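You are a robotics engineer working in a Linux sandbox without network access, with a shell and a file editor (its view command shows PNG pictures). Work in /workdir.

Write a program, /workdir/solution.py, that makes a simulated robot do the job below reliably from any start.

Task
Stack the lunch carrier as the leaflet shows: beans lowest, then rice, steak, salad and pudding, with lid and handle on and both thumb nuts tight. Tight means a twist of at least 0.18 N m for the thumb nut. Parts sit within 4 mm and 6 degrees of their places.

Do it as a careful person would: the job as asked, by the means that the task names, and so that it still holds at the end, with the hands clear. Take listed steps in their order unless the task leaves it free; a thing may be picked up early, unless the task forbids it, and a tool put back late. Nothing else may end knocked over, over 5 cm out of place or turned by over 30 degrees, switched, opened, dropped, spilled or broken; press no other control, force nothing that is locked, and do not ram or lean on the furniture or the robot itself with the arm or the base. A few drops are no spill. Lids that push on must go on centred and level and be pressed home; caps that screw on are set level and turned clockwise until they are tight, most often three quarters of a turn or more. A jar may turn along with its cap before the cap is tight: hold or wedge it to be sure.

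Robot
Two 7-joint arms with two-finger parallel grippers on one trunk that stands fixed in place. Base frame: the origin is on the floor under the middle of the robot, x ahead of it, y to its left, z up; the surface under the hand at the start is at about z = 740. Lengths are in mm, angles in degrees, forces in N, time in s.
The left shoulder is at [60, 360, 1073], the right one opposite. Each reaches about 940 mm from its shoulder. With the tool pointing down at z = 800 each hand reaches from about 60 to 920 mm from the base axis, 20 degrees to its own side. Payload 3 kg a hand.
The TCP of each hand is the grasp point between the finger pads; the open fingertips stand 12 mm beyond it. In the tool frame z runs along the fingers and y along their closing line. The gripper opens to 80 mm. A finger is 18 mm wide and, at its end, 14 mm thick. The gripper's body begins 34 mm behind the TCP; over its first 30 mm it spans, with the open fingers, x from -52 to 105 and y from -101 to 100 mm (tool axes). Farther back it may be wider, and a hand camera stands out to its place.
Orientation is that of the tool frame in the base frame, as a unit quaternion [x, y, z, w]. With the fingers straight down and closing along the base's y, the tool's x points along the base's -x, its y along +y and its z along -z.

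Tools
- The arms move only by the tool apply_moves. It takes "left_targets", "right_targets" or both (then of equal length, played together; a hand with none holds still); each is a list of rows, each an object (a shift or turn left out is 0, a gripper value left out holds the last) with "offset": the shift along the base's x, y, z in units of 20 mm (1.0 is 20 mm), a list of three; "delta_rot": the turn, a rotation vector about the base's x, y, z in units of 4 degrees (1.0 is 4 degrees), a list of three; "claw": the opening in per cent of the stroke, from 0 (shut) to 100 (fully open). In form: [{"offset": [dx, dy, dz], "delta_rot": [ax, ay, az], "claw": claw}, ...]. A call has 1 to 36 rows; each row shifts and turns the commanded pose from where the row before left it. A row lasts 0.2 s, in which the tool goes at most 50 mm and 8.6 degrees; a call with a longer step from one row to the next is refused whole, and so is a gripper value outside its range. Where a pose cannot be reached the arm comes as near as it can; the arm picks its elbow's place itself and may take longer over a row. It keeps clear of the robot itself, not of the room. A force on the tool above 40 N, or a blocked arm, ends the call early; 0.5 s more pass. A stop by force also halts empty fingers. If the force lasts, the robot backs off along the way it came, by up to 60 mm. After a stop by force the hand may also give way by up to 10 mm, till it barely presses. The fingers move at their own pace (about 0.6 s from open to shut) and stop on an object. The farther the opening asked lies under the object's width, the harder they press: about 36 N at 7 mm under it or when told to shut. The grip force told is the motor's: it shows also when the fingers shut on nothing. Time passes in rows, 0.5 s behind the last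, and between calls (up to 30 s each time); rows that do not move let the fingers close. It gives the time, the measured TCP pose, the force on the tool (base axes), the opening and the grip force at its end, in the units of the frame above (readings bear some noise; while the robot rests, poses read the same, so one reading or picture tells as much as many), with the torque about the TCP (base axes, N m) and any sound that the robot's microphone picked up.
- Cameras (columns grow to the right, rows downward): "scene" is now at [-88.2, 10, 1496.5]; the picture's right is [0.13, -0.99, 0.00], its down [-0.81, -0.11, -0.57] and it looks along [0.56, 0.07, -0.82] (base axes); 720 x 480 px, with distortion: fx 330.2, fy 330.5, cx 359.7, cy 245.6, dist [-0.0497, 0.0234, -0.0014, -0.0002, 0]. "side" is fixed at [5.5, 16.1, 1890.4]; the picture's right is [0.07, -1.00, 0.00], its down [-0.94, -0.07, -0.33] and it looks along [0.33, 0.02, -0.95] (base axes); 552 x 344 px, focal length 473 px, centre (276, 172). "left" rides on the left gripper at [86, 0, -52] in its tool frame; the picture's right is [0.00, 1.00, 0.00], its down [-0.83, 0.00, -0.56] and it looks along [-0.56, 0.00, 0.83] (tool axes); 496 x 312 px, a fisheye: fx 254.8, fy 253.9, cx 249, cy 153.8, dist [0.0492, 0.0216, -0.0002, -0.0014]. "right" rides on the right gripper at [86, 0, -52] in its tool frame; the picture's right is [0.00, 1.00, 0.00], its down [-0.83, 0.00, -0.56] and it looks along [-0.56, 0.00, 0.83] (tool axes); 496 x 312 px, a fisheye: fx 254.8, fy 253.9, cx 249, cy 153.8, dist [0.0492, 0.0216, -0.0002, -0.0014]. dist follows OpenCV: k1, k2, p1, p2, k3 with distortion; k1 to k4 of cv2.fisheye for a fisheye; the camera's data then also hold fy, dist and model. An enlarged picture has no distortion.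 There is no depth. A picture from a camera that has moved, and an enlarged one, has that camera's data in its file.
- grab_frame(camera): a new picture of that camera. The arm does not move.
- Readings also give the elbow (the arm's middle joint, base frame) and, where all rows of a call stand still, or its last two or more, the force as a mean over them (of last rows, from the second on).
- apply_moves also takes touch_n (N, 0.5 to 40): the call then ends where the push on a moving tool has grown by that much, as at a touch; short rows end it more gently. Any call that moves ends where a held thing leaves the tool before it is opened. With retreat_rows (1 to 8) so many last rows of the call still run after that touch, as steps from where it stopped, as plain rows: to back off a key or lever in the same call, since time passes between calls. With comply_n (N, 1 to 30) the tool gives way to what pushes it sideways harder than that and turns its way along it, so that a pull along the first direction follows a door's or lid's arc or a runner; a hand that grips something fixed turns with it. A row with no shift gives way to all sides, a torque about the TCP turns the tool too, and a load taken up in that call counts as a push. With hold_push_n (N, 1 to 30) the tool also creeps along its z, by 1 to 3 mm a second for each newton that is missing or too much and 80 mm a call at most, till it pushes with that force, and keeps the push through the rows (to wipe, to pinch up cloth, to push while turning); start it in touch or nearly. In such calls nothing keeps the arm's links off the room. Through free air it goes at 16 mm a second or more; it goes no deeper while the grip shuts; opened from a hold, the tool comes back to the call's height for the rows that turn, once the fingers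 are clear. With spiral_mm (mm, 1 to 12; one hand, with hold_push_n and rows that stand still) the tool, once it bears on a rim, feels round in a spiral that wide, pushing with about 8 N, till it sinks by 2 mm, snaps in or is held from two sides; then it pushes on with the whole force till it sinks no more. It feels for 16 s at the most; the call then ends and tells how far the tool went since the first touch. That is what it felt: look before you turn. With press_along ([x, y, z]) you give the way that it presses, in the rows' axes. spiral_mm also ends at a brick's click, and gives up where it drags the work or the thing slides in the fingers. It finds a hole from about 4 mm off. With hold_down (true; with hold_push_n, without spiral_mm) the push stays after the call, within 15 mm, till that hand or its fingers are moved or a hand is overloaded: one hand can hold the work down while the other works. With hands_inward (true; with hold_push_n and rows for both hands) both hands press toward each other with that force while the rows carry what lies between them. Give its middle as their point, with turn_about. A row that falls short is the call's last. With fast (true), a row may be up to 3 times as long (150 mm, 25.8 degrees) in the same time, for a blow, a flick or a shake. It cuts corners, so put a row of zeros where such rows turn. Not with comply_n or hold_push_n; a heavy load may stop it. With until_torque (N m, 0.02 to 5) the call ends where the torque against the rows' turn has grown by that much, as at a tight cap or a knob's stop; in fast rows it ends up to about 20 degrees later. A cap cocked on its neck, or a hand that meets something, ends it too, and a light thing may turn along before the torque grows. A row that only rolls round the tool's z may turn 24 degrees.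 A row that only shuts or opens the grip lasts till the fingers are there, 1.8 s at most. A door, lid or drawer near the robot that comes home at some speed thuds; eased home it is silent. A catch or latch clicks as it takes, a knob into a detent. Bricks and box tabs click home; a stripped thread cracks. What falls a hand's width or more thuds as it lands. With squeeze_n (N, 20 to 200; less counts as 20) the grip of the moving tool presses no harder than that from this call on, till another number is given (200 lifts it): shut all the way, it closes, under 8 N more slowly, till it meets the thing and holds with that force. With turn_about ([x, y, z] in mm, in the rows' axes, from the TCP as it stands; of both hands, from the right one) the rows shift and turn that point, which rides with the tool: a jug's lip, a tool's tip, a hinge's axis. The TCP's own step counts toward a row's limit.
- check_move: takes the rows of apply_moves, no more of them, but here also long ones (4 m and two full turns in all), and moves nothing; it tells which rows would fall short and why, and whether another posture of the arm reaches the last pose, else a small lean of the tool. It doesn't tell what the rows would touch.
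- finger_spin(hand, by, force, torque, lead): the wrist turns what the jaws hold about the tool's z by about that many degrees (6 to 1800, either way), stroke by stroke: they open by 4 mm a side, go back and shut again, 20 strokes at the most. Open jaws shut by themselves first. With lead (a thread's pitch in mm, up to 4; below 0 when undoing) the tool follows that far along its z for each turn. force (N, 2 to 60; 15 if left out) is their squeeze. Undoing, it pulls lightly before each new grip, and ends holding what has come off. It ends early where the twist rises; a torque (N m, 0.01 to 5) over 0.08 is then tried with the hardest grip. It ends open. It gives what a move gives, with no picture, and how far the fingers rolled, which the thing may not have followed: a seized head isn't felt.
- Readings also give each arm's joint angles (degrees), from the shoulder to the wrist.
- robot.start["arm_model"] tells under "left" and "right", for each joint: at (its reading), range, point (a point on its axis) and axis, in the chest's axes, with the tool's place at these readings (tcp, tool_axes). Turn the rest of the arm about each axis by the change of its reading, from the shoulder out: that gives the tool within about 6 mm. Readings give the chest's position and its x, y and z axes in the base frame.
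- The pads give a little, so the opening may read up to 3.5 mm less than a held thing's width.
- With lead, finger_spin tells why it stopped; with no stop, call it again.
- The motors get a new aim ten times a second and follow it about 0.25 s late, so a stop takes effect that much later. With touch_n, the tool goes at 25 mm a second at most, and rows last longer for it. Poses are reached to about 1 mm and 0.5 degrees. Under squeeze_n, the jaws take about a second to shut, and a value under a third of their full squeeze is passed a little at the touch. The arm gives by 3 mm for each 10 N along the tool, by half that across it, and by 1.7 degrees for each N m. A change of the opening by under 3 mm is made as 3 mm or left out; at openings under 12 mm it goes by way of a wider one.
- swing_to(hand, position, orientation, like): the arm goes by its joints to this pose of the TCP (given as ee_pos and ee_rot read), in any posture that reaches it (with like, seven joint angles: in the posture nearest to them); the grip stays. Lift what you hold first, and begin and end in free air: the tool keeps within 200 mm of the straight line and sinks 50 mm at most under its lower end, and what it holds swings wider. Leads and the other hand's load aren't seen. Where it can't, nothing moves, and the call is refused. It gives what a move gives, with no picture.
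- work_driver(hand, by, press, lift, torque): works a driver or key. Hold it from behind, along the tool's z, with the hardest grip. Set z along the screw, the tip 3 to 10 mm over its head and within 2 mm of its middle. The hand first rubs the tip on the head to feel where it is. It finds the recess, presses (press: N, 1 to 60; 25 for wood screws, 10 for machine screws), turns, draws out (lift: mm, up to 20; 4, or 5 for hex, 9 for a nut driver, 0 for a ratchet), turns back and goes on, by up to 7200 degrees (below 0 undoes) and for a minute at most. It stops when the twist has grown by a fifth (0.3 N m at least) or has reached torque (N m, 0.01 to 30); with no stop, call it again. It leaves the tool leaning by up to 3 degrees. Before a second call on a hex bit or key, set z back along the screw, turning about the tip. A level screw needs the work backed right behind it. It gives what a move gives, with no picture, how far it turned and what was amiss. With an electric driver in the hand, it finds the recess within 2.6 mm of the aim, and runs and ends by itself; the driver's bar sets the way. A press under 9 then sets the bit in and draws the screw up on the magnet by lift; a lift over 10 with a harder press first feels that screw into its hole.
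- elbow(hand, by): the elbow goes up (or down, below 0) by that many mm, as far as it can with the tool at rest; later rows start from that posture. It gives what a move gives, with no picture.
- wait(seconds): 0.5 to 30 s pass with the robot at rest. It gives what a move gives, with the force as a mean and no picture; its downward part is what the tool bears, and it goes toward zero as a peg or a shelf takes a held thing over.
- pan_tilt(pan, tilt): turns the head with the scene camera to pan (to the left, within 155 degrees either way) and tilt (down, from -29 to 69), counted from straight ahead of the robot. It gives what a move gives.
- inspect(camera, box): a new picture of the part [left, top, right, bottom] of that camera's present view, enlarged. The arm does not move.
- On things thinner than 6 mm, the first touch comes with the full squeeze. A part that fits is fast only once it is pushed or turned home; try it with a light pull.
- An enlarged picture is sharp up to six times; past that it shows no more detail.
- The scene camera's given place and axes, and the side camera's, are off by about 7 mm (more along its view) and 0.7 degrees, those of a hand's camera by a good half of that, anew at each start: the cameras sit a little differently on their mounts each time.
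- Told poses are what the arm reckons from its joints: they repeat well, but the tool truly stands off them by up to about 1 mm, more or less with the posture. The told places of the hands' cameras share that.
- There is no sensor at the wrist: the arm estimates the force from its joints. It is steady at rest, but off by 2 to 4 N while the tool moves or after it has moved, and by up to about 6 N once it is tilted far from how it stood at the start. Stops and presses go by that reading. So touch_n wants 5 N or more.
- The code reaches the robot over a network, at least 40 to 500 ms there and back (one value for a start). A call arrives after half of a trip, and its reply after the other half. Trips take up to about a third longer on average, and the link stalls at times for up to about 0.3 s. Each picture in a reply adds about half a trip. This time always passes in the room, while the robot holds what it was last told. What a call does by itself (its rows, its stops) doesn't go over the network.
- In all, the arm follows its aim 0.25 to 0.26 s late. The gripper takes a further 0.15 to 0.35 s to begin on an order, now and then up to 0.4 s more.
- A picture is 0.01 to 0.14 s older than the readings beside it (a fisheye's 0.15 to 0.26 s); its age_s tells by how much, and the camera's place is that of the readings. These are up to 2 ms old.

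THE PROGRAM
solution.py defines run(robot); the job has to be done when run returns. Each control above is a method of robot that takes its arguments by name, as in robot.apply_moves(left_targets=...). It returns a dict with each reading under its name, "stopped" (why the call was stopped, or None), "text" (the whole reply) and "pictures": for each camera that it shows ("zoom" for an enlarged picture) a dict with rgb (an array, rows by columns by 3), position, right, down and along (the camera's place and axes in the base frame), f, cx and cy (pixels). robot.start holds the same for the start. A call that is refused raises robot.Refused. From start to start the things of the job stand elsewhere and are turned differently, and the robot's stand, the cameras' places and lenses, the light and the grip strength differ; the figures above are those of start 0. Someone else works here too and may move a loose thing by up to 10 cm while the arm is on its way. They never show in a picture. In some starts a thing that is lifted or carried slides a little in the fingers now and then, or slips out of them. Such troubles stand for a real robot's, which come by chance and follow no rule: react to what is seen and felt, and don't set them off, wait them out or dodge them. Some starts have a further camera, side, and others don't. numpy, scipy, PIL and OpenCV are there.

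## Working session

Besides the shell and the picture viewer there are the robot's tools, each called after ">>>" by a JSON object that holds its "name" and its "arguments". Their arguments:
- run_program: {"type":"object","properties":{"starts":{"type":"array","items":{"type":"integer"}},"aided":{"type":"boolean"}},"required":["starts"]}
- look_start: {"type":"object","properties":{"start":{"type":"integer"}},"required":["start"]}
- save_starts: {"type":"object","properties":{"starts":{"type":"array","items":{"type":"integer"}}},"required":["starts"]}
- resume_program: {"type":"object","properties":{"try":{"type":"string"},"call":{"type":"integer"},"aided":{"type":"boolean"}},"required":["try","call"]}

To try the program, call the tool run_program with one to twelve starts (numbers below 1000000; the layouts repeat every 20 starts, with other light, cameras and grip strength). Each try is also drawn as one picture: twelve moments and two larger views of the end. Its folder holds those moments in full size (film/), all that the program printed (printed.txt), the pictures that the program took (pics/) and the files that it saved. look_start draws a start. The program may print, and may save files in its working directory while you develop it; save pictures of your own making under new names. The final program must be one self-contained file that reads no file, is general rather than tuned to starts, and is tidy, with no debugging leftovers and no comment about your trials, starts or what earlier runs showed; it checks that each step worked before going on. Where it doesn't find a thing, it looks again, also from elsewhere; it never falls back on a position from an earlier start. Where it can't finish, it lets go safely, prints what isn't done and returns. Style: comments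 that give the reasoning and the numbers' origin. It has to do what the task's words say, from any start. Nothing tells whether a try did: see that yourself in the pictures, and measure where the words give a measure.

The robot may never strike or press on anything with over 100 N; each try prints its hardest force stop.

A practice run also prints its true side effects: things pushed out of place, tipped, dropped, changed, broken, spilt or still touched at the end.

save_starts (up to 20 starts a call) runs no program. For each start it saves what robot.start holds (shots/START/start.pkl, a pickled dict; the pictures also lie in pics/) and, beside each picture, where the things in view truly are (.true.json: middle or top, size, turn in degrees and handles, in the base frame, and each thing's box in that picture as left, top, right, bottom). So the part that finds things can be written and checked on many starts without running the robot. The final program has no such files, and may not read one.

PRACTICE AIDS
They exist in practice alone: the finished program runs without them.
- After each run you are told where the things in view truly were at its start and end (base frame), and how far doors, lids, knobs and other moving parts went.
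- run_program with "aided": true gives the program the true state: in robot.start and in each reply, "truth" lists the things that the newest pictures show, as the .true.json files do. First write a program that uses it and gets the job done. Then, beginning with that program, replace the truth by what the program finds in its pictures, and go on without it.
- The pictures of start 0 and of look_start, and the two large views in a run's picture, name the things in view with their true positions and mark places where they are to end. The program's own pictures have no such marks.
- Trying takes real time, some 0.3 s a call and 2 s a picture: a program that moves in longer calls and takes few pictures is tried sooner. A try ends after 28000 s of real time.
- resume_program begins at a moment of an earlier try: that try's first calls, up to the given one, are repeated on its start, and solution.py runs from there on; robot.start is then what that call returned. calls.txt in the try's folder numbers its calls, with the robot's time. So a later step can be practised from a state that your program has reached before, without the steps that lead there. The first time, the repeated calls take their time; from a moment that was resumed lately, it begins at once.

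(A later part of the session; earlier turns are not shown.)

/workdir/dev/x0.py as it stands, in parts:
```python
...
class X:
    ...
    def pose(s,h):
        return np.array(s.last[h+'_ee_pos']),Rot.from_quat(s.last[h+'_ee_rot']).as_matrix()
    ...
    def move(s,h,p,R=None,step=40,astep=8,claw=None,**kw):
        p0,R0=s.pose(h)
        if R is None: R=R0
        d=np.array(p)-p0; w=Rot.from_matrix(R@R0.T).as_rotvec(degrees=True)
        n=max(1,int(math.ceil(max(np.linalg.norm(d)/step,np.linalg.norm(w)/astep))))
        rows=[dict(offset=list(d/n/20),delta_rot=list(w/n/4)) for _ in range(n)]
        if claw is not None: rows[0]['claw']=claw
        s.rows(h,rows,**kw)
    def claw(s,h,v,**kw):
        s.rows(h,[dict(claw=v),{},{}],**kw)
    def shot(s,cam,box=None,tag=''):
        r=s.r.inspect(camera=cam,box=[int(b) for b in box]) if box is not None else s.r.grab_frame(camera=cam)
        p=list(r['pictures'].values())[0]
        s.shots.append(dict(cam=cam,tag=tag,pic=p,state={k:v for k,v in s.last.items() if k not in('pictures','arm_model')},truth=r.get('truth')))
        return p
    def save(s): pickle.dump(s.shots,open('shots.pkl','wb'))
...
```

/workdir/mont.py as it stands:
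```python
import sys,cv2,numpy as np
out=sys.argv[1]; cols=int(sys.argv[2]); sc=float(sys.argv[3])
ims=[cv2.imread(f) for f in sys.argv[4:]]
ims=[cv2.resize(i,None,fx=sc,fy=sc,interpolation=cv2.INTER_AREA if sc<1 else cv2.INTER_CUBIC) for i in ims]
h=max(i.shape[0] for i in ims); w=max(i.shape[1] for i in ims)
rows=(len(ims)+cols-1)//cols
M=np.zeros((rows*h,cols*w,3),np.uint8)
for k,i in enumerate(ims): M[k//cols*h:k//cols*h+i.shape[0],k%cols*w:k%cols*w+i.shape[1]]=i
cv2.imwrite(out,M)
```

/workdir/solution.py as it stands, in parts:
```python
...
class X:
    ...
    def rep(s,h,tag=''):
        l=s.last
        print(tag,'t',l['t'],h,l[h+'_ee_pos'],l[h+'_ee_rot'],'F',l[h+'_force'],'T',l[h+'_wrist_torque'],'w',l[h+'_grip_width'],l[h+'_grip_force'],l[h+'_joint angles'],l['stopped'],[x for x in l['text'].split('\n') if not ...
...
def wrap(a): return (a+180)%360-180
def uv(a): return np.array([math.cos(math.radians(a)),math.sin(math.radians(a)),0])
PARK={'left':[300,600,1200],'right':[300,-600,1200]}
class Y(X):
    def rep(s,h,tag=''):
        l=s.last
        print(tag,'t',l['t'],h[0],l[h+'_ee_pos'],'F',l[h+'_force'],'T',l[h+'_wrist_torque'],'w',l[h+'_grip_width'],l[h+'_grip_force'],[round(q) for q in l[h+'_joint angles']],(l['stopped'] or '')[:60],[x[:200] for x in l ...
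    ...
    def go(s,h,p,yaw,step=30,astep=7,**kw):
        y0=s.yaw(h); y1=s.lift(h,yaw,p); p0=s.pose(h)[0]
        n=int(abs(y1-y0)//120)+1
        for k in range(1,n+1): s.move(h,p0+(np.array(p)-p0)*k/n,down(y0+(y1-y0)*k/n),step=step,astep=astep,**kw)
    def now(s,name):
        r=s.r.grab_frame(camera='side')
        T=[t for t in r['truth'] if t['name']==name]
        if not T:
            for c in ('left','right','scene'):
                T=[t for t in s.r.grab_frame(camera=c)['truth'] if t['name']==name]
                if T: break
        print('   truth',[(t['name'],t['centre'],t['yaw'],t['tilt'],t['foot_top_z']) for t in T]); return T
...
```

```bash
cd /workdir; R=$(ls -d runs/* | tail -1); echo $R; cut -c1-200 $R/printed.txt | head -64; P=$R/pics; python3 mont.py pics/a.png 4 0.9 $(ls $P/*zoom.png | sed -n '3p;4p;7p;8p;11p;12p;15p;16p;19p;20p;1p;17p')
```

```text
runs/005_start2
 t 4.6 l [300.0, 600.2, 1199.9] F [-0.1, -0.4, 0.2] T [0.32, -0.16, -0.28] w 79.9 0.2 [-12, -44, -23, 136, -16, 86, -28]  []
 t 8.4 r [299.7, -601.2, 1200.4] F [0.0, 2.9, 1.4] T [-0.37, -0.02, 0.06] w 79.9 0.1 [-7, -46, -26, 135, -18, 87, -25]  []
===== bean pan
   truth [('bean pan', [554.0, 509.0, 761.0], -52.0, 0, [740.0, 782.0])]
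 t 11.1 l [511.1, 475.1, 1100.3] F [-1.3, 0.2, 0.3] T [0.03, -0.12, -0.2] w 20.2 0.0 [12, -17, -24, 131, -8, 65, -60]  []
 t 13.7 l [511.5, 476.3, 830.2] F [-1.8, -0.3, 0.9] T [0.11, -0.45, -0.09] w 20.2 0.1 [9, 15, -22, 144, 15, 23, -77]  []
 t 15.6 l [510.9, 476.1, 779.8] F [-0.1, -0.4, 1.5] T [0.34, -0.08, -0.15] w 20.2 0.0 [7, 24, -17, 142, 23, 17, -83]  []
 t 17.2 l [510.9, 476.1, 779.8] F [-0.1, -0.7, 1.4] T [0.4, -0.03, -0.21] w 4.3 41.8 [7, 24, -17, 142, 23, 17, -83]  []
 t 21.8 l [511.2, 475.4, 1069.9] F [-0.4, -0.7, -4.0] T [-0.12, -0.01, -0.28] w 4.3 41.8 [15, -16, -28, 134, -8, 60, -60]  []
   truth [('bean pan', [553.0, 508.0, 1051.0], -51.0, 1, [1029.0, 1073.0])]
 t 26.5 l [400.5, 99.4, 1070.2] F [-0.4, -0.6, -2.9] T [0.11, 0.03, -0.17] w 4.3 41.9 [38, -21, 0, 141, 0, 60, -52]  []
 t 28.5 l [402.0, 100.5, 1004.8] F [-1.7, -0.3, -4.0] T [0.14, -0.15, -0.22] w 4.3 41.8 [38, -15, 0, 146, 0, 50, -52]  []
   truth [('bean pan', [455.0, 100.0, 983.0], -87.0, 0, [962.0, 1005.0])]
   truth [('carrier frame', [455.0, 100.0, 862.0], -90.0, 0, [740.0, 984.0])]
 t 29.8 l [401.7, 103.7, 1004.2] F [-0.5, -0.8, -3.3] T [0.04, -0.12, -0.17] w 4.3 42.1 [38, -16, -1, 146, 0, 49, -56]  []
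   truth [('bean pan', [455.0, 101.0, 983.0], -90.0, 1, [961.0, 1004.0])]
   truth [('carrier frame', [455.0, 100.0, 862.0], -90.0, 0, [740.0, 984.0])]
 t 30.9 l [401.6, 102.4, 1004.5] F [-1.8, 0.0, -4.8] T [-0.07, -0.1, -0.06] w 4.3 42.0 [38, -15, -1, 146, 0, 49, -56]  []
 t 34.1 l [401.6, 102.2, 980.0] F [-1.0, -0.4, -2.1] T [0.1, -0.05, -0.12] w 4.3 42.4 [38, -13, -1, 148, 0, 45, -56]  []
   truth [('bean pan', [455.0, 99.0, 958.0], -90.0, 1, [936.0, 980.0])]
   truth [('carrier frame', [455.0, 100.0, 862.0], -90.0, 0, [740.0, 984.0])]
 t 39.9 l [401.7, 102.0, 790.1] F [0.8, -1.1, -3.7] T [0.13, 0.4, -0.1] w 4.3 41.9 [39, 17, -1, 150, 2, 14, -58]  []
 t 41.1 l [401.4, 101.7, 789.1] F [-1.1, 0.4, -1.8] T [-0.08, 0.0, -0.05] w 4.3 42.2 [39, 17, -2, 150, 2, 13, -57] stopped in row 3 (left hand): the force on the tool changed  []
   truth [('bean pan', [455.0, 99.0, 768.0], -90.0, 0, [747.0, 789.0])]
 t 42.8 l [401.4, 101.6, 789.1] F [-0.5, -0.4, 1.3] T [0.0, -0.23, -0.07] w 20.2 0.1 [39, 17, -2, 150, 2, 13, -57]  []
   truth [('bean pan', [455.0, 99.0, 768.0], -90.0, 0, [747.0, 789.0])]
   truth [('carrier frame', [455.0, 100.0, 862.0], -90.0, 0, [740.0, 984.0])]
 t 45.3 l [401.2, 103.5, 1100.4] F [-0.8, -0.3, 0.7] T [0.15, -0.31, -0.29] w 20.2 0.1 [38, -22, -1, 137, 0, 65, -56]  []
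 t 49.5 l [300.6, 600.5, 1199.6] F [-1.1, -0.3, 2.0] T [0.17, -0.16, -0.24] w 20.2 0.0 [-7, -46, -26, 136, -19, 87, -25]  []
===== rice pan
   truth [('rice pan', [619.0, -112.0, 761.0], -118.0, 0, [740.0, 782.0])]
 t 54.2 r [569.8, -86.7, 1100.8] F [-1.0, 3.2, 1.7] T [-0.4, -0.1, 0.09] w 19.7 0.1 [26, 4, 2, 109, 0, 67, -34]  []
 t 56.8 r [572.5, -87.2, 829.2] F [-0.1, 1.0, 0.8] T [-0.22, -0.03, -0.07] w 19.7 0.1 [27, 27, 1, 120, 0, 32, -34]  []
 t 58.5 r [571.4, -86.2, 779.9] F [-1.3, 0.3, 1.1] T [-0.1, 0.02, 0.02] w 19.7 0.1 [27, 34, 1, 119, -1, 27, -33]  []
 t 60.1 r [571.2, -86.3, 780.0] F [2.6, 0.0, 2.9] T [-0.24, 0.57, -0.01] w 4.3 41.9 [28, 34, 0, 119, -1, 28, -33]  []
 t 64.7 r [570.8, -86.8, 1070.0] F [0.8, -0.2, -4.4] T [0.0, 0.34, 0.03] w 4.3 41.5 [26, 5, 2, 112, 0, 63, -34]  []
   truth [('rice pan', [618.0, -112.0, 1051.0], -118.0, 0, [1029.0, 1073.0])]
 t 68.1 r [400.8, 101.1, 1070.3] F [-1.4, 0.9, -3.6] T [-0.2, 0.12, 0.05] w 4.3 42.4 [38, 4, 16, 113, -2, 62, -35]  []
 t 70.1 r [401.1, 99.2, 1004.6] F [-0.8, 1.6, -1.5] T [-0.24, -0.03, 0.21] w 4.3 41.9 [38, 9, 16, 118, -3, 54, -35]  []
   truth [('rice pan', [454.0, 99.0, 986.0], -90.0, 0, [964.0, 1007.0])]
   truth [('carrier frame', [455.0, 100.0, 862.0], -90.0, 0, [740.0, 984.0])]
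 t 71.3 r [401.7, 100.2, 1004.7] F [-0.1, 0.6, -2.0] T [-0.15, 0.07, 0.24] w 4.3 42.3 [38, 9, 16, 118, -3, 54, -35]  []
   truth [('rice pan', [455.0, 100.0, 986.0], -90.0, 0, [964.0, 1007.0])]
   truth [('carrier frame', [455.0, 100.0, 862.0], -90.0, 0, [740.0, 984.0])]
 t 72.5 r [401.8, 100.2, 1004.8] F [0.0, 0.7, -2.0] T [-0.16, 0.09, 0.23] w 4.3 42.0 [38, 9, 16, 118, -3, 54, -35]  []
 t 75.7 r [401.6, 100.4, 979.5] F [0.4, 2.0, -1.4] T [-0.23, 0.19, 0.03] w 4.3 42.1 [38, 11, 16, 119, -4, 50, -34]  []
   truth [('rice pan', [455.0, 100.0, 960.0], -90.0, 1, [939.0, 982.0])]
   truth [('carrier frame', [455.0, 100.0, 862.0], -90.0, 0, [740.0, 984.0])]
 t 80.4 r [401.9, 100.5, 831.9] F [0.9, 1.5, 0.1] T [-0.3, 0.24, 0.05] w 4.3 41.6 [42, 26, 11, 122, -9, 32, -31]  []
 t 82.3 r [401.6, 100.8, 825.1] F [-0.2, 1.8, -1.1] T [-0.37, 0.02, 0.07] w 4.3 41.9 [42, 27, 11, 122, -9, 32, -30] stopped in row 7 (right hand): the force on the tool changed []
   truth [('rice pan', [455.0, 100.0, 806.0], -90.0, 0, [785.0, 827.0])]
 t 84.0 r [401.6, 100.7, 825.2] F [0.3, 1.4, 0.9] T [-0.33, 0.01, 0.05] w 20.5 0.1 [42, 27, 11, 122, -9, 32, -30]  []
   truth [('rice pan', [455.0, 101.0, 806.0], -90.0, 0, [785.0, 827.0])]
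   truth [('carrier frame', [455.0, 100.0, 862.0], -90.0, 0, [740.0, 984.0])]
 t 86.3 r [401.8, 99.5, 1099.6] F [-0.3, 2.3, 0.2] T [-0.4, 0.01, 0.19] w 20.5 0.1 [38, 3, 16, 110, -1, 67, -36]  []
 t 91.7 r [301.0, -599.1, 1200.9] F [-0.3, 3.5, 0.2] T [-0.55, -0.1, -0.01] w 20.5 0.1 [-5, -47, -27, 135, -20, 88, -24]  []
===== steak pan
   truth [('steak pan', [306.0, 127.0, 761.0], -80.0, 0, [740.0, 782.0])]
 t 95.9 l [252.8, 117.1, 1100.7] F [-1.3, -0.3, 0.9] T [0.0, -0.21, -0.17] w 20.2 0.0 [36, -47, 14, 154, 10, 72, -38]  []
 t 98.5 l [253.0, 117.8, 830.1] F [-1.3, -1.6, 1.3] T [0.24, -0.27, -0.15] w 20.2 0.0 [31, -5, 23, 172, 7, 13, -33]  []
 t 100.5 l [253.7, 118.3, 779.7] F [-1.5, -0.6, 0.2] T [0.14, -0.23, -0.08] w 20.2 0.0 [39, 10, 5, 169, -24, 1, -12]  []
 t 102.0 l [253.9, 118.1, 780.0] F [-1.0, -1.0, 0.6] T [0.08, -0.25, -0.17] w 4.3 42.2 [40, 10, 4, 169, -24, 1, -12]  []
 t 106.6 l [251.1, 118.3, 1069.2] F [0.1, -0.6, -2.5] T [0.05, 0.13, -0.23] w 4.3 41.9 [30, -47, 20, 158, 16, 69, -42]  []
   truth [('steak pan', [303.0, 128.0, 1050.0], -80.0, 1, [1028.0, 1072.0])]
```

View /workdir/pics/a.png

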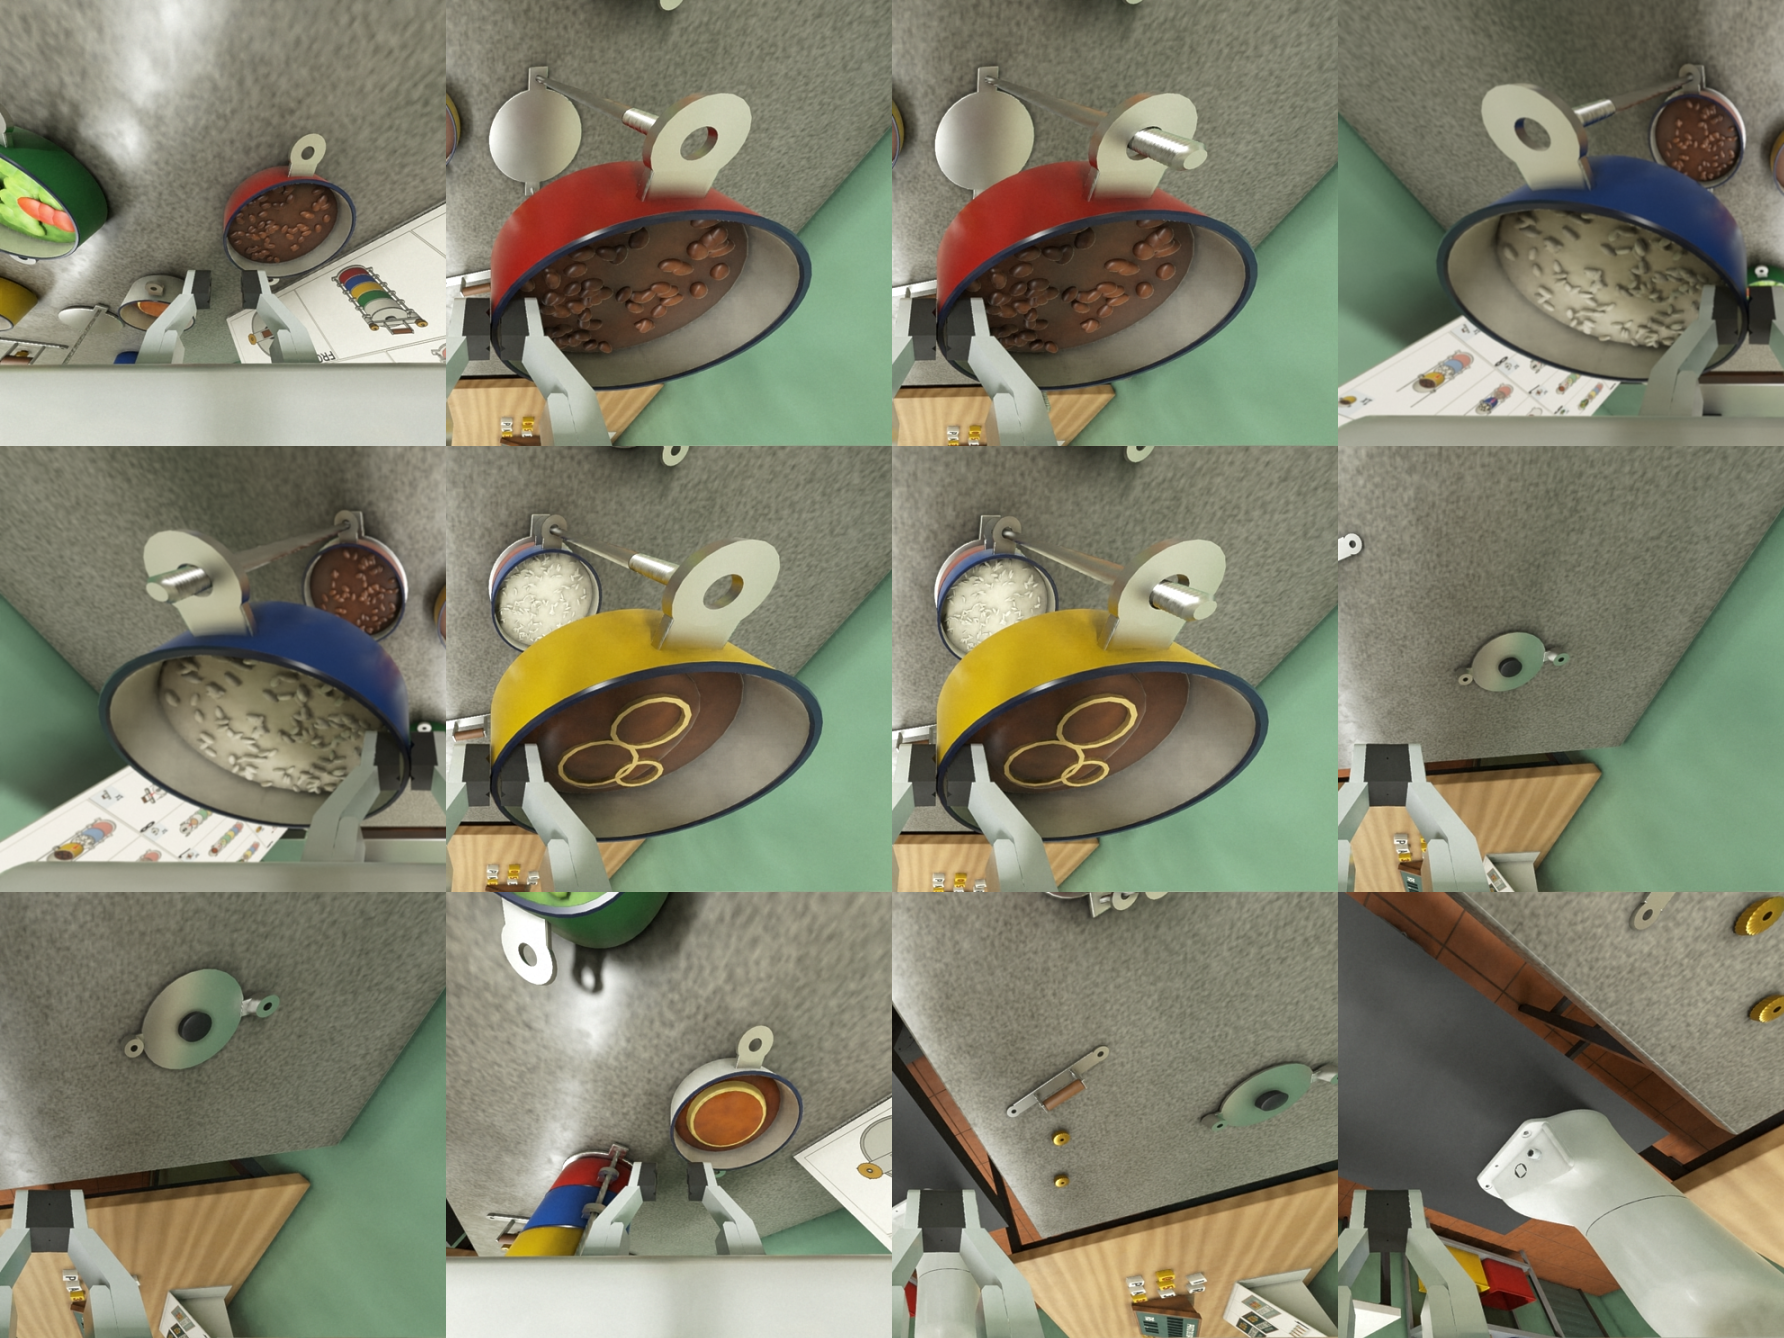

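```bash
cd /workdir; R=runs/005_start2; grep -n -A8 "===== salad\|===== pudding" $R/printed.txt | cut -c1-420
```

```text
83:===== salad pan
84-   truth [('salad pan', [356.0, 391.0, 761.0], 98.0, 0, [740.0, 782.0])]
85- t 129.0 l [301.7, 383.8, 1099.5] F [-2.0, -0.1, 0.6] T [0.11, -0.18, -0.25] w 20.2 0.0 [7, -62, -10, 162, -9, 80, -78]  []
86- t 132.2 l [305.6, 384.5, 931.1] F [-2.4, 0.3, 0.9] T [0.03, -0.38, -0.1] w 20.2 0.1 [-63, -99, 74, 174, 75, 101, -139]  ['left hand out of reach, approached as far as the arm can: row 6 (row 6: joint 2, 4 at its end (1 is at the shoulder); short by 11.0 mm and 0.0 degrees)']
87- t 133.3 l [306.5, 384.5, 922.3] F [-1.5, -1.1, 0.5] T [0.21, -0.17, -0.3] w 20.2 0.0 [-63, -99, 76, 174, 77, 101, -139]  ['left hand out of reach, approached as far as the arm can: row 2 (row 2: joint 2, 4 at its end (1 is at the shoulder); short by 10.0 mm and 0.0 degrees)']
88- t 134.9 l [306.6, 384.5, 922.2] F [-1.3, -1.2, 0.6] T [0.24, -0.16, -0.31] w 0.0 29.5 [-63, -99, 76, 174, 77, 101, -139]  []
89- t 137.5 l [302.3, 383.1, 1070.1] F [-1.0, -0.8, -0.1] T [0.17, -0.36, -0.37] w 0.0 29.4 [-63, -84, 42, 162, 42, 98, -133]  []
90-   truth [('salad pan', [356.0, 391.0, 761.0], 98.0, 0, [740.0, 782.0])]
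91- t 141.2 l [400.9, 98.9, 1069.8] F [-1.6, 1.2, 0.4] T [-0.29, -0.16, -0.26] w 0.0 30.0 [-54, -81, 63, 134, 64, 102, -103]  []
--
109:===== pudding pan
110-   truth [('pudding pan', [530.0, 290.0, 761.0], -60.0, 0, [740.0, 782.0])]
111- t 166.4 l [484.3, 265.0, 1101.4] F [-1.6, -0.1, 0.8] T [0.24, -0.36, -0.18] w 20.0 0.2 [-77, -72, 61, 131, 58, 99, -94]  []
112- t 169.0 l [483.5, 262.3, 829.6] F [-1.3, -0.4, 1.0] T [0.05, -0.21, -0.24] w 20.0 0.2 [-77, -80, 97, 142, 89, 78, -99]  []
113- t 170.1 l [483.6, 262.4, 825.5] F [-1.1, -0.2, 0.9] T [0.16, -0.31, 0.01] w 20.0 0.0 [-78, -80, 98, 142, 90, 77, -99] stopped in row 2 (left hand): the arm was blocked (forearm o ['the left forearm leant on something, up to 12 N', 'stops so far: 1']
114- t 171.5 l [483.6, 262.4, 825.5] F [-1.2, -0.5, 1.2] T [0.17, -0.33, 0.02] w 0.0 32.6 [-78, -80, 98, 142, 90, 77, -99]  ['stops so far: 1']
115- t 175.5 l [483.4, 261.9, 1070.1] F [-1.6, -1.6, 0.9] T [0.24, -0.05, -0.11] w 0.0 32.2 [-75, -73, 64, 134, 60, 96, -94]  ['stops so far: 1']
116-   truth [('pudding pan', [530.0, 290.0, 761.0], -60.0, 0, [740.0, 782.0])]
117- t 178.2 l [401.2, 100.5, 1069.6] F [-0.5, -0.3, 0.6] T [0.06, -0.14, -0.18] w 0.0 32.8 [-53, -78, 64, 134, 62, 100, -102]  ['stops so far: 1']
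```

```bash
cd /workdir; awk '$2>120 && $2<130' runs/005_start2/calls.txt; cat dev/x0.py > dev/x1.py; sed -n '/^def wrap/,/^def stack/p' solution.py | head -n -1 >> dev/x1.py; cat dev/x1.py > solution.py; cat >> solution.py <<'E'
def align(x,name,h,box):
    for i in range(2):
        t=x.now(name)[0]; f=x.now('carrier frame')[0]
        p,R=x.pose(h); dy=wrap(2*(f['yaw']-t['yaw']))/2
        Rz=Rot.from_euler('z',dy,degrees=True).as_matrix()
        p2=np.array(f['centre'])+Rz@(p-np.array(t['centre'])); p2[2]=p[2]
        assert np.linalg.norm(p2-p)<15
        x.move(h,p2,Rz@R)
    x.shot(h,box,tag=name+' held')
FC=np.array([455,100,0.])
def stack(x,name,h,k,side):
    t=x.now(name)[0]; c=np.array(t['centre']); ypl=90
    yp=max([t['yaw'],t['yaw']+180],key=lambda a: math.sin(math.radians(a)))
    g=c-side*54*uv(yp-90); box=[248,0,496,312] if side==1 else [0,0,248,312]
    x.go(h,[g[0],g[1],1100],yp,claw=25)
    x.go(h,[g[0],g[1],830],yp); x.shot(h,[0,0,496,312],tag=name+' hover')
    x.go(h,[g[0],g[1],780],yp,step=10)
    x.claw(h,0)
    x.go(h,[g[0],g[1],1070],yp,step=15)
    q=FC-side*54*uv(ypl-90)
    x.go(h,q-(q-FC)*1.5+[0,40,1045],ypl,step=20,astep=4); x.shot(h,[0,0,496,312],tag=name+' aside')
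    x.go(h,q+[0,0,1045],ypl,step=20,astep=4)
    x.go(h,[q[0],q[1],1005],ypl,step=10)
    align(x,name,h,box)
    p,R=x.pose(h)
    x.move(h,p-[0,0,25],step=2,touch_n=6)
    z=787+38*k
    if z+6<x.pose(h)[0][2]: x.move(h,[p[0],p[1],z+6],R,step=8)
    x.move(h,[p[0],p[1],z-10],R,step=2,touch_n=7)
    x.shot(h,[0,0,496,312],tag=name+' seated')
    x.claw(h,25)
    x.now(name)
    x.move(h,[p[0],p[1],1100],R)
def run(robot):
    x=Y(robot)
    try:
        stack(x,'salad pan','left',3,-1)
        stack(x,'pudding pan','left',4,1)
        x.go('left',PARK['left'],180)
        x.shot('scene',[300,170,420,280],tag='stack')
        h='right'
        for name,z0,cl in (('carrier lid',750,60),('carrying handle',774,50)):
            t=x.now(name)[0]; c=np.array(t['centre']); yp=max([t['yaw'],t['yaw']+180],key=lambda a:-math.cos(math.radians(a)))
            x.go(h,[c[0],c[1],1100],yp,claw=cl)
            x.go(h,[c[0],c[1],840],yp); x.shot(h,[0,0,496,312],tag=name+' hover')
            x.go(h,[c[0],c[1],778],yp)
            x.go(h,[c[0],c[1],z0],yp,step=2,touch_n=5)
            if x.last['stopped']: x.move(h,x.pose(h)[0]+[0,0,3])
            zg=x.pose(h)[0][2]
            x.claw(h,0)
            x.go(h,[c[0],c[1],1070],yp,step=20)
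            x.go(h,FC+[0,0,1070],270,step=20,astep=4)
            x.go(h,FC+[0,0,990+zg-740],270,step=10)
            align(x,name,h,[0,0,496,312])
            p,R=x.pose(h)
            x.move(h,p-[0,0,60],step=2,touch_n=7)
            x.shot(h,[0,0,496,312],tag=name+' seated')
            x.claw(h,cl); x.now(name)
            x.move(h,[p[0],p[1],1100],R)
        for c,rod in (([342,-261],[455,30]),):
            x.go(h,[c[0]+60,c[1],1100],180,claw=60)
            x.go(h,[c[0]+60,c[1],800],180); x.shot(h,[0,0,496,312],tag='nut hover')
            x.go(h,[c[0],c[1],780],180)
            x.go(h,[c[0],c[1],755],180,step=5)
            x.claw(h,0)
            x.go(h,[c[0]+30,c[1],790],180,step=20)
            x.go(h,[c[0]+100,c[1],1060],180,step=30)
            x.go(h,rod+[1060],270,step=30)
            x.go(h,rod+[1008],270,step=10)
            x.shot(h,[170,156,326,312],tag='nut held'); x.now('thumb nut')
            p,R=x.pose(h)
            x.move(h,p-[0,0,25],step=1,touch_n=5)
            x.shot(h,[170,156,326,312],tag='nut on'); x.now('thumb nut')
    finally: x.save()
E
```

```text
86 120.3 s apply_moves
87 122.5 s apply_moves
88 122.6 s grab_frame
89 124.1 s apply_moves
90 124.1 s grab_frame
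91 124.3 s grab_frame
92 126.2 s apply_moves
93 126.3 s grab_frame
94 129.0 s apply_moves
```

>>> {"name": "resume_program", "arguments": {"try": "005_start2", "call": 93, "aided": true}}

```text
start 2: the program ran to its end; ended at 282 s after 112 calls; force stops 0; side effects: none; picture: runs/006_start2/film.png
truly, at the start (base frame, mm): carrier frame middle [455.0, 100.0, 862.0], turned -90.0 degrees; bean pan middle [554.0, 509.0, 761.0], turned -52.0 degrees; rice pan middle [619.0, -112.0, 761.0], turned -118.0 degrees; steak pan middle [306.0, 127.0, 761.0], turned -80.0 degrees; salad pan middle [356.0, 391.0, 761.0], turned 98.0 degrees; pudding pan middle [530.0, 290.0, 761.0], turned -60.0 degrees; carrier lid middle [635.0, -338.0, 752.0], turned -172.0 degrees; carrying handle middle [359.0, -154.0, 762.0], turned 13.0 degrees; thumb nut middle [342.0, -261.0, 747.0], turned 92.0 degrees; thumb nut middle [316.0, -377.0, 747.0], turned 79.0 degrees; carrier leaflet middle [769.0, 489.0, 873.0], turned -91.0 degrees
truly, at the end (base frame, mm): carrier frame middle [455.0, 100.0, 862.0], turned -90.0 degrees; bean pan middle [455.0, 99.0, 768.0], turned -90.0 degrees; rice pan middle [455.0, 101.0, 806.0], turned -90.0 degrees; steak pan middle [455.0, 100.0, 844.0], turned -90.0 degrees; salad pan middle [455.0, 100.0, 882.0], turned 90.0 degrees; pudding pan middle [456.0, 101.0, 920.0], turned -90.0 degrees; carrier lid middle [454.0, 100.0, 947.0], turned -90.0 degrees; carrying handle middle [455.0, 100.0, 981.0], turned 90.0 degrees; thumb nut middle [456.0, -1.0, 747.0], turned 149.0 degrees; thumb nut middle [316.0, -377.0, 747.0], turned 79.0 degrees
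249.2 r [455.2, 99.7, 1024.9] F [0.8, 1.0, 1.5] T [-0.28, -0.04, 0.07] w 14.9 42.1 [36, 13, 14, 109, -4, 58, -38]  []
   truth [('carrying handle', [455.0, 100.0, 1013.0], 90.0, 0, [990.0, 1035.0])]
   truth [('carrier frame', [455.0, 100.0, 862.0], -90.0, 0, [740.0, 984.0])]
 t 250.3 r [455.2, 99.7, 1024.9] F [0.8, 1.0, 1.6] T [-0.27, -0.05, 0.06] w 14.9 42.4 [36, 13, 14, 109, -4, 58, -38]  []
 t 254.8 r [454.9, 99.9, 993.1] F [-1.6, 2.5, 2.8] T [-0.44, -0.38, 0.11] w 14.9 41.7 [36, 15, 14, 111, -4, 54, -38] stopped in row 19 (right hand): the force on the tool change []
 t 256.5 r [454.9, 99.9, 993.0] F [-0.8, 1.5, 2.0] T [-0.37, -0.26, 0.11] w 40.0 0.0 [36, 15, 14, 111, -4, 54, -38]  []
   truth [('carrying handle', [455.0, 100.0, 981.0], 90.0, 0, [959.0, 1003.0])]
 t 257.8 r [455.3, 98.9, 1100.7] F [1.2, 1.1, -1.6] T [-0.13, 0.07, 0.03] w 40.0 0.1 [35, 9, 15, 103, -2, 68, -39]  []
 t 261.0 r [402.4, -261.6, 1097.9] F [0.1, 2.1, 0.7] T [-0.37, -0.03, 0.2] w 47.8 0.1 [13, -36, 3, 148, 2, 67, 15]  []
 t 263.6 r [402.2, -259.7, 800.7] F [-1.0, 1.1, 0.9] T [-0.2, -0.11, 0.11] w 47.8 0.0 [11, 8, 4, 163, -4, 9, 20]  []
 t 264.9 r [341.9, -261.4, 780.1] F [1.1, 3.3, 4.0] T [-0.47, 0.1, 0.11] w 47.8 0.0 [19, 9, -2, 171, -8, -1, 25]  []
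 t 266.7 r [342.2, -260.7, 754.5] F [-0.2, 0.1, 3.5] T [-0.2, -0.23, 0.08] w 47.8 0.1 [21, 17, -3, 169, -8, -6, 26]  []
 t 268.8 r [341.7, -260.4, 755.0] F [0.5, 1.6, 0.7] T [-0.24, 0.03, 0.02] w 26.5 42.1 [20, 16, -3, 170, -8, -6, 26]  []
 t 270.0 r [372.8, -261.5, 790.4] F [0.7, 0.6, -1.6] T [-0.23, 0.02, -0.02] w 26.5 41.8 [10, 8, 5, 167, -7, 5, 22]  []
 t 272.6 r [440.4, -260.1, 1060.2] F [-1.0, 1.6, -2.8] T [-0.29, -0.17, 0.04] w 26.5 42.5 [9, -26, 5, 147, 3, 60, 12]  []
 t 275.7 r [455.4, 26.2, 1060.0] F [-0.6, -0.2, 1.6] T [-0.1, -0.07, 0.08] w 0.0 30.0 [29, 1, 15, 119, 0, 60, -45] stopped in row 13 (right hand): the held thing left the tool ['heard: thud']
 t 277.5 r [454.8, 30.1, 1007.9] F [-0.5, 1.3, 2.4] T [-0.16, 0.08, 0.26] w 0.0 32.9 [30, 5, 15, 122, -2, 53, -44]  []
   truth [('thumb nut', [456.0, -1.0, 747.0], 149.0, 180, [740.0, 754.0]), ('thumb nut', [316.0, -377.0, 747.0], 79.0, 0, [740.0, 754.0])]
 t 281.4 r [454.7, 30.0, 996.1] F [-0.4, 0.8, 3.0] T [-0.21, -0.07, 0.08] w 0.0 32.5 [30, 6, 15, 123, -2, 51, -44] stopped in row 15 (right hand): the force on the tool change []
   truth [('thumb nut', [456.0, -1.0, 747.0], 149.0, 180, [740.0, 754.0]), ('thumb nut', [316.0, -377.0, 747.0], 79.0, 0, [740.0, 754.0])]
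```

```bash
cd /workdir; R=$(ls -d runs/* | tail -1); echo $R; grep -v "^ t.*\] \+\[\]$" $R/printed.txt | cut -c1-230 | tail -36; P=$R/pics; ls $P/*zoom.png | wc -l; python3 mont.py pics/a.png 4 0.9 $(ls $P/*zoom.png | sed -n '2p;3p;4p;7p;9p;11p;12p;14p;15p;16p;17p;18p')
```

```text
runs/006_start2
   truth [('salad pan', [356.0, 391.0, 761.0], 98.0, 0, [740.0, 782.0])]
   truth [('salad pan', [456.0, 100.0, 986.0], 90.0, 1, [964.0, 1008.0])]
   truth [('carrier frame', [455.0, 100.0, 862.0], -90.0, 0, [740.0, 984.0])]
   truth [('salad pan', [455.0, 100.0, 987.0], 90.0, 1, [965.0, 1008.0])]
   truth [('carrier frame', [455.0, 100.0, 862.0], -90.0, 0, [740.0, 984.0])]
 t 156.0 l [508.6, 99.3, 900.8] F [-1.0, -0.3, 0.8] T [0.05, -0.33, -0.23] w 4.3 42.2 [23, 10, 7, 134, -2, 36, -58] stopped in row 7 (left hand): the force on the tool changed  []
   truth [('salad pan', [455.0, 100.0, 882.0], 90.0, 0, [861.0, 903.0])]
   truth [('pudding pan', [530.0, 290.0, 761.0], -60.0, 0, [740.0, 782.0])]
   truth [('pudding pan', [454.0, 100.0, 986.0], -89.0, 0, [965.0, 1007.0])]
   truth [('carrier frame', [455.0, 100.0, 862.0], -90.0, 0, [740.0, 984.0])]
   truth [('pudding pan', [455.0, 99.0, 985.0], -91.0, 0, [964.0, 1007.0])]
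   truth [('carrier frame', [455.0, 100.0, 862.0], -90.0, 0, [740.0, 984.0])]
 t 185.8 l [402.7, 100.9, 939.8] F [-1.2, -0.6, -0.1] T [0.05, -0.16, -0.22] w 4.3 42.2 [24, -8, 13, 149, 3, 39, -55] stopped in row 5 (left hand): the force on the tool changed  []
   truth [('pudding pan', [456.0, 101.0, 920.0], -90.0, 0, [899.0, 941.0])]
   truth [('carrier lid', [635.0, -338.0, 752.0], -172.0, 0, [740.0, 764.0])]
 t 203.7 r [634.6, -337.9, 763.4] F [-0.5, 2.6, 0.8] T [-0.33, -0.01, 0.0] w 48.3 0.0 [11, 36, -8, 120, 11, 26, -13] stopped in row 11 (right hand): the force on the tool change []
   truth [('carrier lid', [456.0, 101.0, 1001.0], -95.0, 0, [988.0, 1013.0])]
   truth [('carrier frame', [455.0, 100.0, 862.0], -90.0, 0, [740.0, 984.0])]
   truth [('carrier lid', [455.0, 99.0, 1001.0], -90.0, 0, [988.0, 1013.0])]
   truth [('carrier frame', [455.0, 100.0, 862.0], -90.0, 0, [740.0, 984.0])]
 t 225.8 r [454.1, 99.8, 962.8] F [0.0, 2.4, 2.9] T [-0.39, -0.09, -0.09] w 30.8 42.1 [39, 17, 11, 113, -5, 51, -42] stopped in row 30 (right hand): the force on the tool change []
   truth [('carrier lid', [454.0, 100.0, 947.0], -90.0, 0, [935.0, 959.0])]
   truth [('carrying handle', [359.0, -154.0, 762.0], 13.0, 0, [740.0, 784.0])]
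   truth [('carrying handle', [455.0, 100.0, 1012.0], 90.0, 0, [990.0, 1035.0])]
   truth [('carrier frame', [455.0, 100.0, 862.0], -90.0, 0, [740.0, 984.0])]
   truth [('carrying handle', [455.0, 100.0, 1013.0], 90.0, 0, [990.0, 1035.0])]
   truth [('carrier frame', [455.0, 100.0, 862.0], -90.0, 0, [740.0, 984.0])]
 t 254.8 r [454.9, 99.9, 993.1] F [-1.6, 2.5, 2.8] T [-0.44, -0.38, 0.11] w 14.9 41.7 [36, 15, 14, 111, -4, 54, -38] stopped in row 19 (right hand): the force on the tool change []
   truth [('carrying handle', [455.0, 100.0, 981.0], 90.0, 0, [959.0, 1003.0])]
 t 275.7 r [455.4, 26.2, 1060.0] F [-0.6, -0.2, 1.6] T [-0.1, -0.07, 0.08] w 0.0 30.0 [29, 1, 15, 119, 0, 60, -45] stopped in row 13 (right hand): the held thing left the tool ['heard: thud']
   truth [('thumb nut', [456.0, -1.0, 747.0], 149.0, 180, [740.0, 754.0]), ('thumb nut', [316.0, -377.0, 747.0], 79.0, 0, [740.0, 754.0])]
 t 281.4 r [454.7, 30.0, 996.1] F [-0.4, 0.8, 3.0] T [-0.21, -0.07, 0.08] w 0.0 32.5 [30, 6, 15, 123, -2, 51, -44] stopped in row 15 (right hand): the force on the tool change []
   truth [('thumb nut', [456.0, -1.0, 747.0], 149.0, 180, [740.0, 754.0]), ('thumb nut', [316.0, -377.0, 747.0], 79.0, 0, [740.0, 754.0])]
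18
```

View /workdir/pics/a.png

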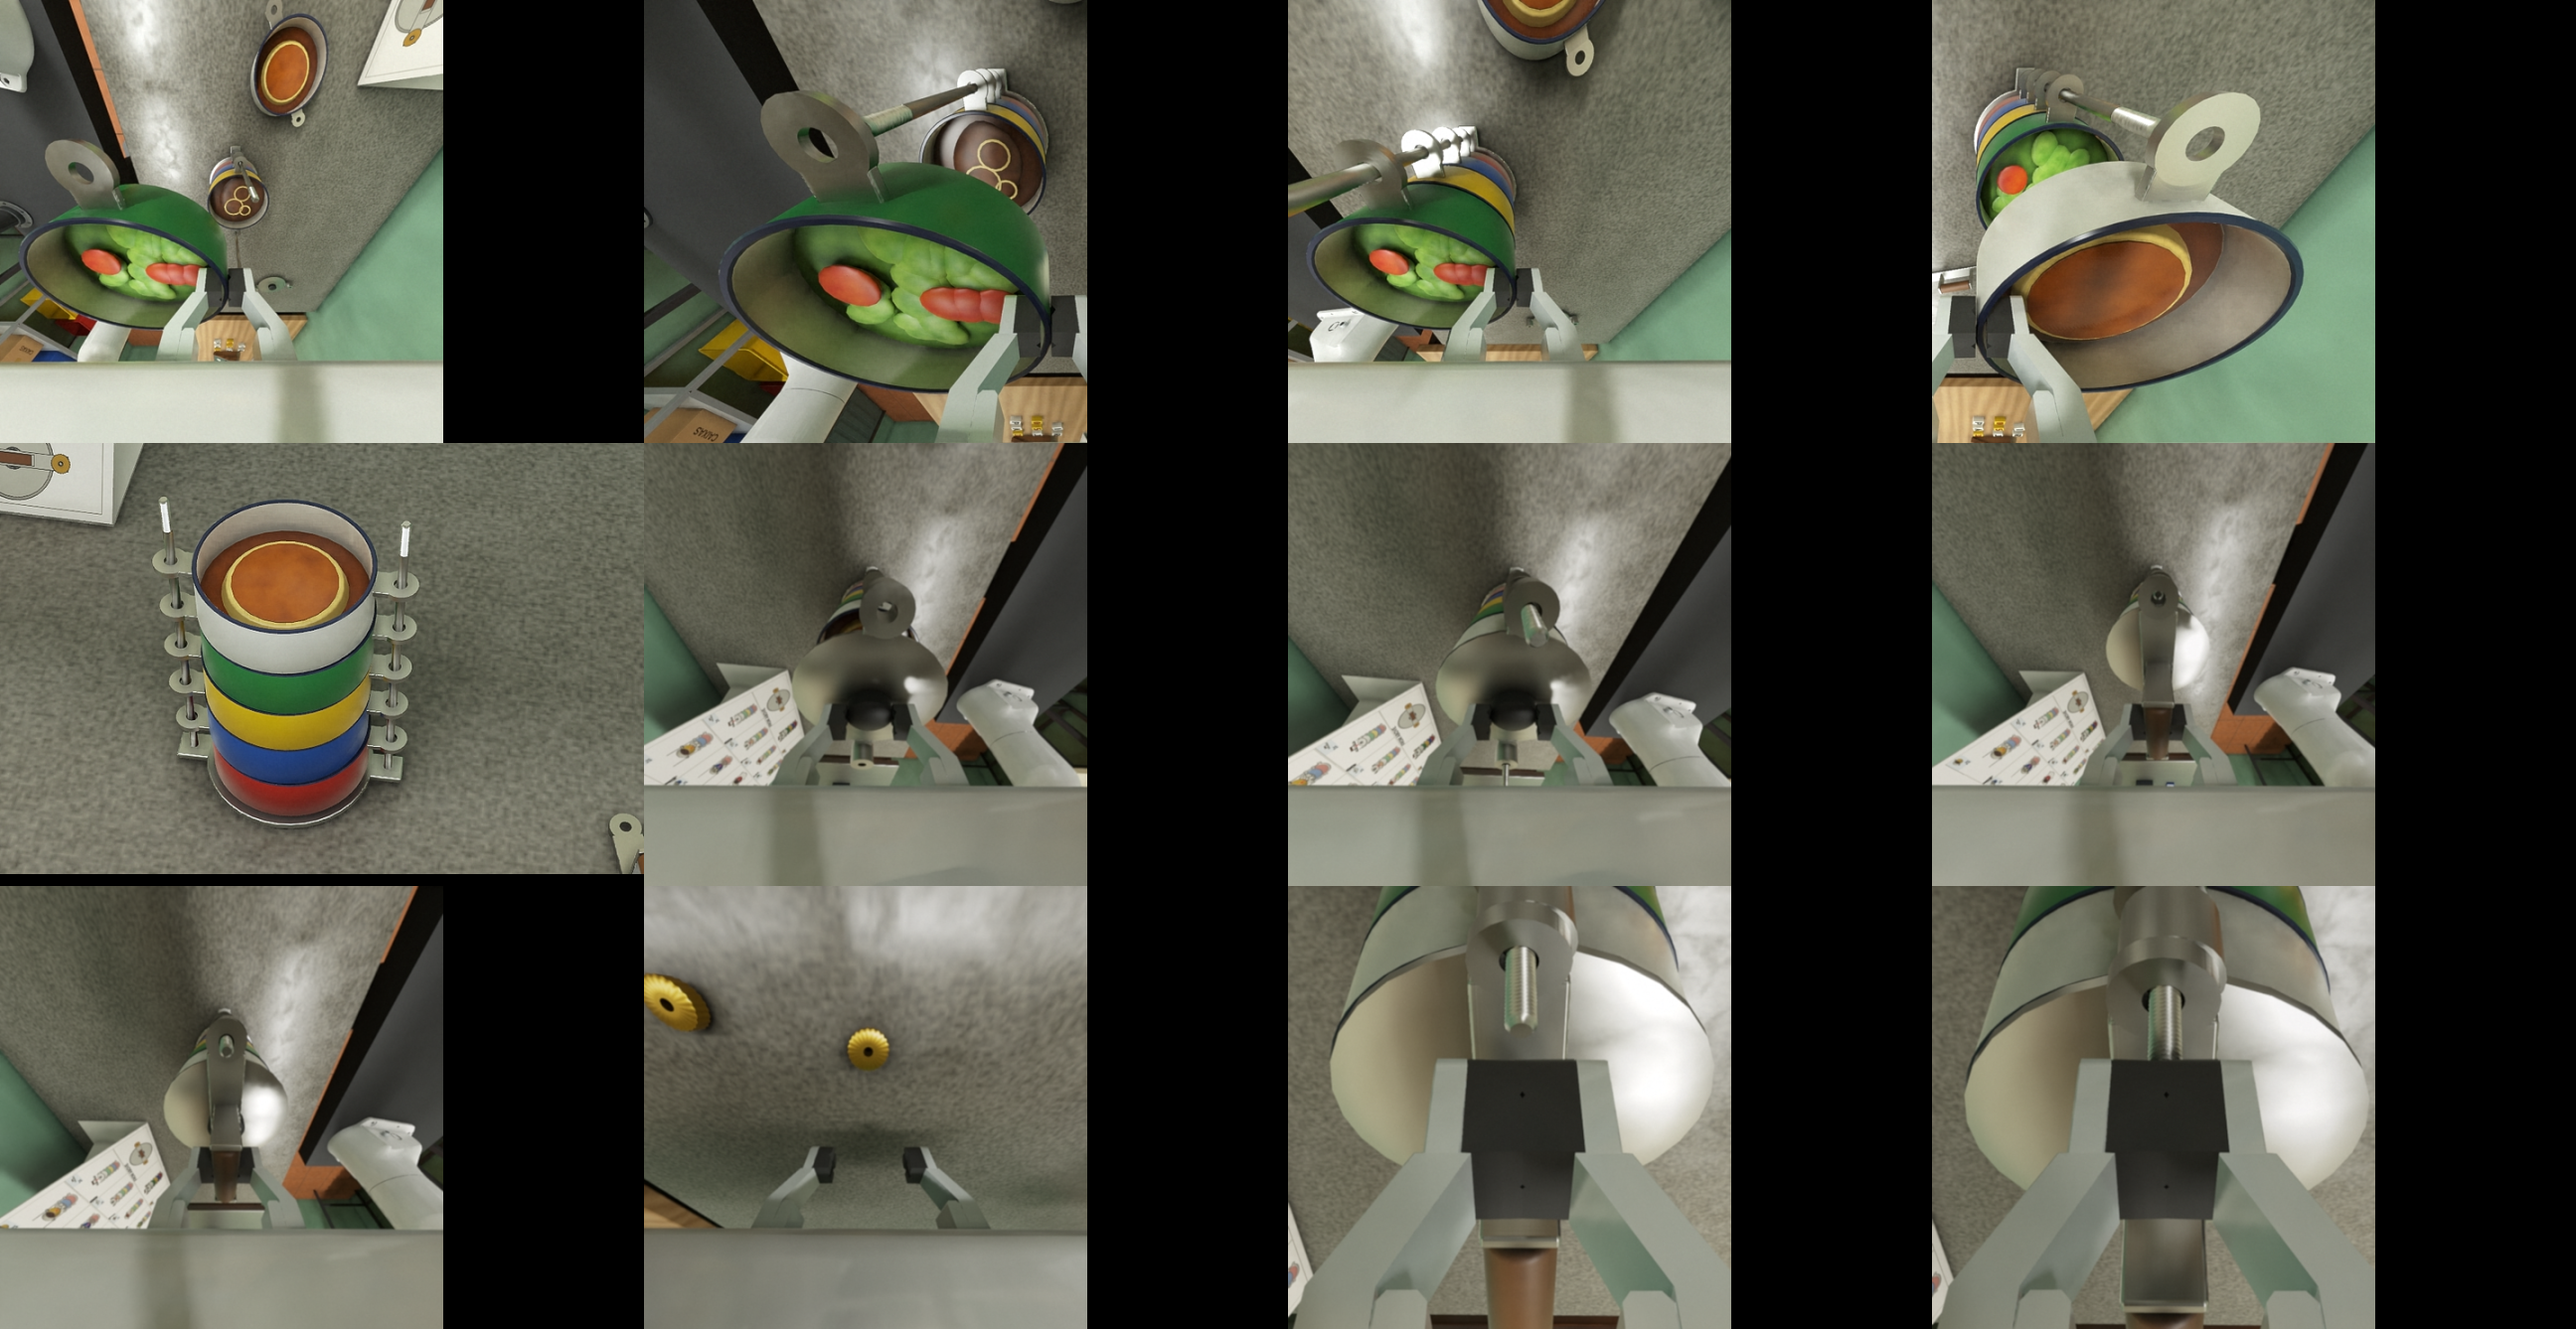

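```bash
cd /workdir; awk '$2>256 && $2<282' runs/006_start2/calls.txt | tr '\n' ';'; cat dev/x1.py > solution.py; cat >> solution.py <<'E'
def run(robot):
    x=Y(robot); h='right'
    try:
        rod=[455,30]
        x.shot(h,[170,156,326,312],tag='nut held'); x.now('thumb nut')
        x.go(h,[442,-261,1060],180,step=30)
        x.shot(h,[170,156,326,312],tag='nut held')
        x.go(h,rod+[1060],270,step=20,astep=5)
        x.go(h,rod+[1010],270,step=10)
        x.shot(h,[170,156,326,312],tag='nut held'); t=max(x.now('thumb nut'),key=lambda t:t['centre'][2])
        assert t['centre'][2]>900
        p,R=x.pose(h); p[:2]+=np.array(rod)-t['centre'][:2]; x.move(h,p)
        x.move(h,p-[0,0,25],step=1,touch_n=5)
        x.shot(h,[170,156,326,312],tag='nut on'); x.now('thumb nut')
        for i in range(5):
            x.last=robot.finger_spin(hand=h,by=[360,1800,1800,1800,1800][i],lead=1.0,torque=0.25); x.rep(h); print(x.last['text'].split('head pan')[1], x.last['stopped'])
            x.shot(h,[170,156,326,312],tag='nut spun'); x.now('thumb nut'); x.now('carrier frame')
    finally: x.save()
E
```

```text
188 256.5 s apply_moves;189 256.6 s grab_frame;190 257.8 s apply_moves;191 261.0 s apply_moves;192 263.6 s apply_moves;193 263.7 s inspect;194 264.9 s apply_moves;195 266.7 s apply_moves;196 268.8 s apply_moves;197 270.0 s apply_moves;198 272.6 s apply_moves;199 275.7 s apply_moves;200 277.5 s apply_moves;201 277.6 s inspect;202 277.7 s grab_frame;203 281.4 s apply_moves;204 281.4 s inspect;205 281.6 s grab_frame;
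```

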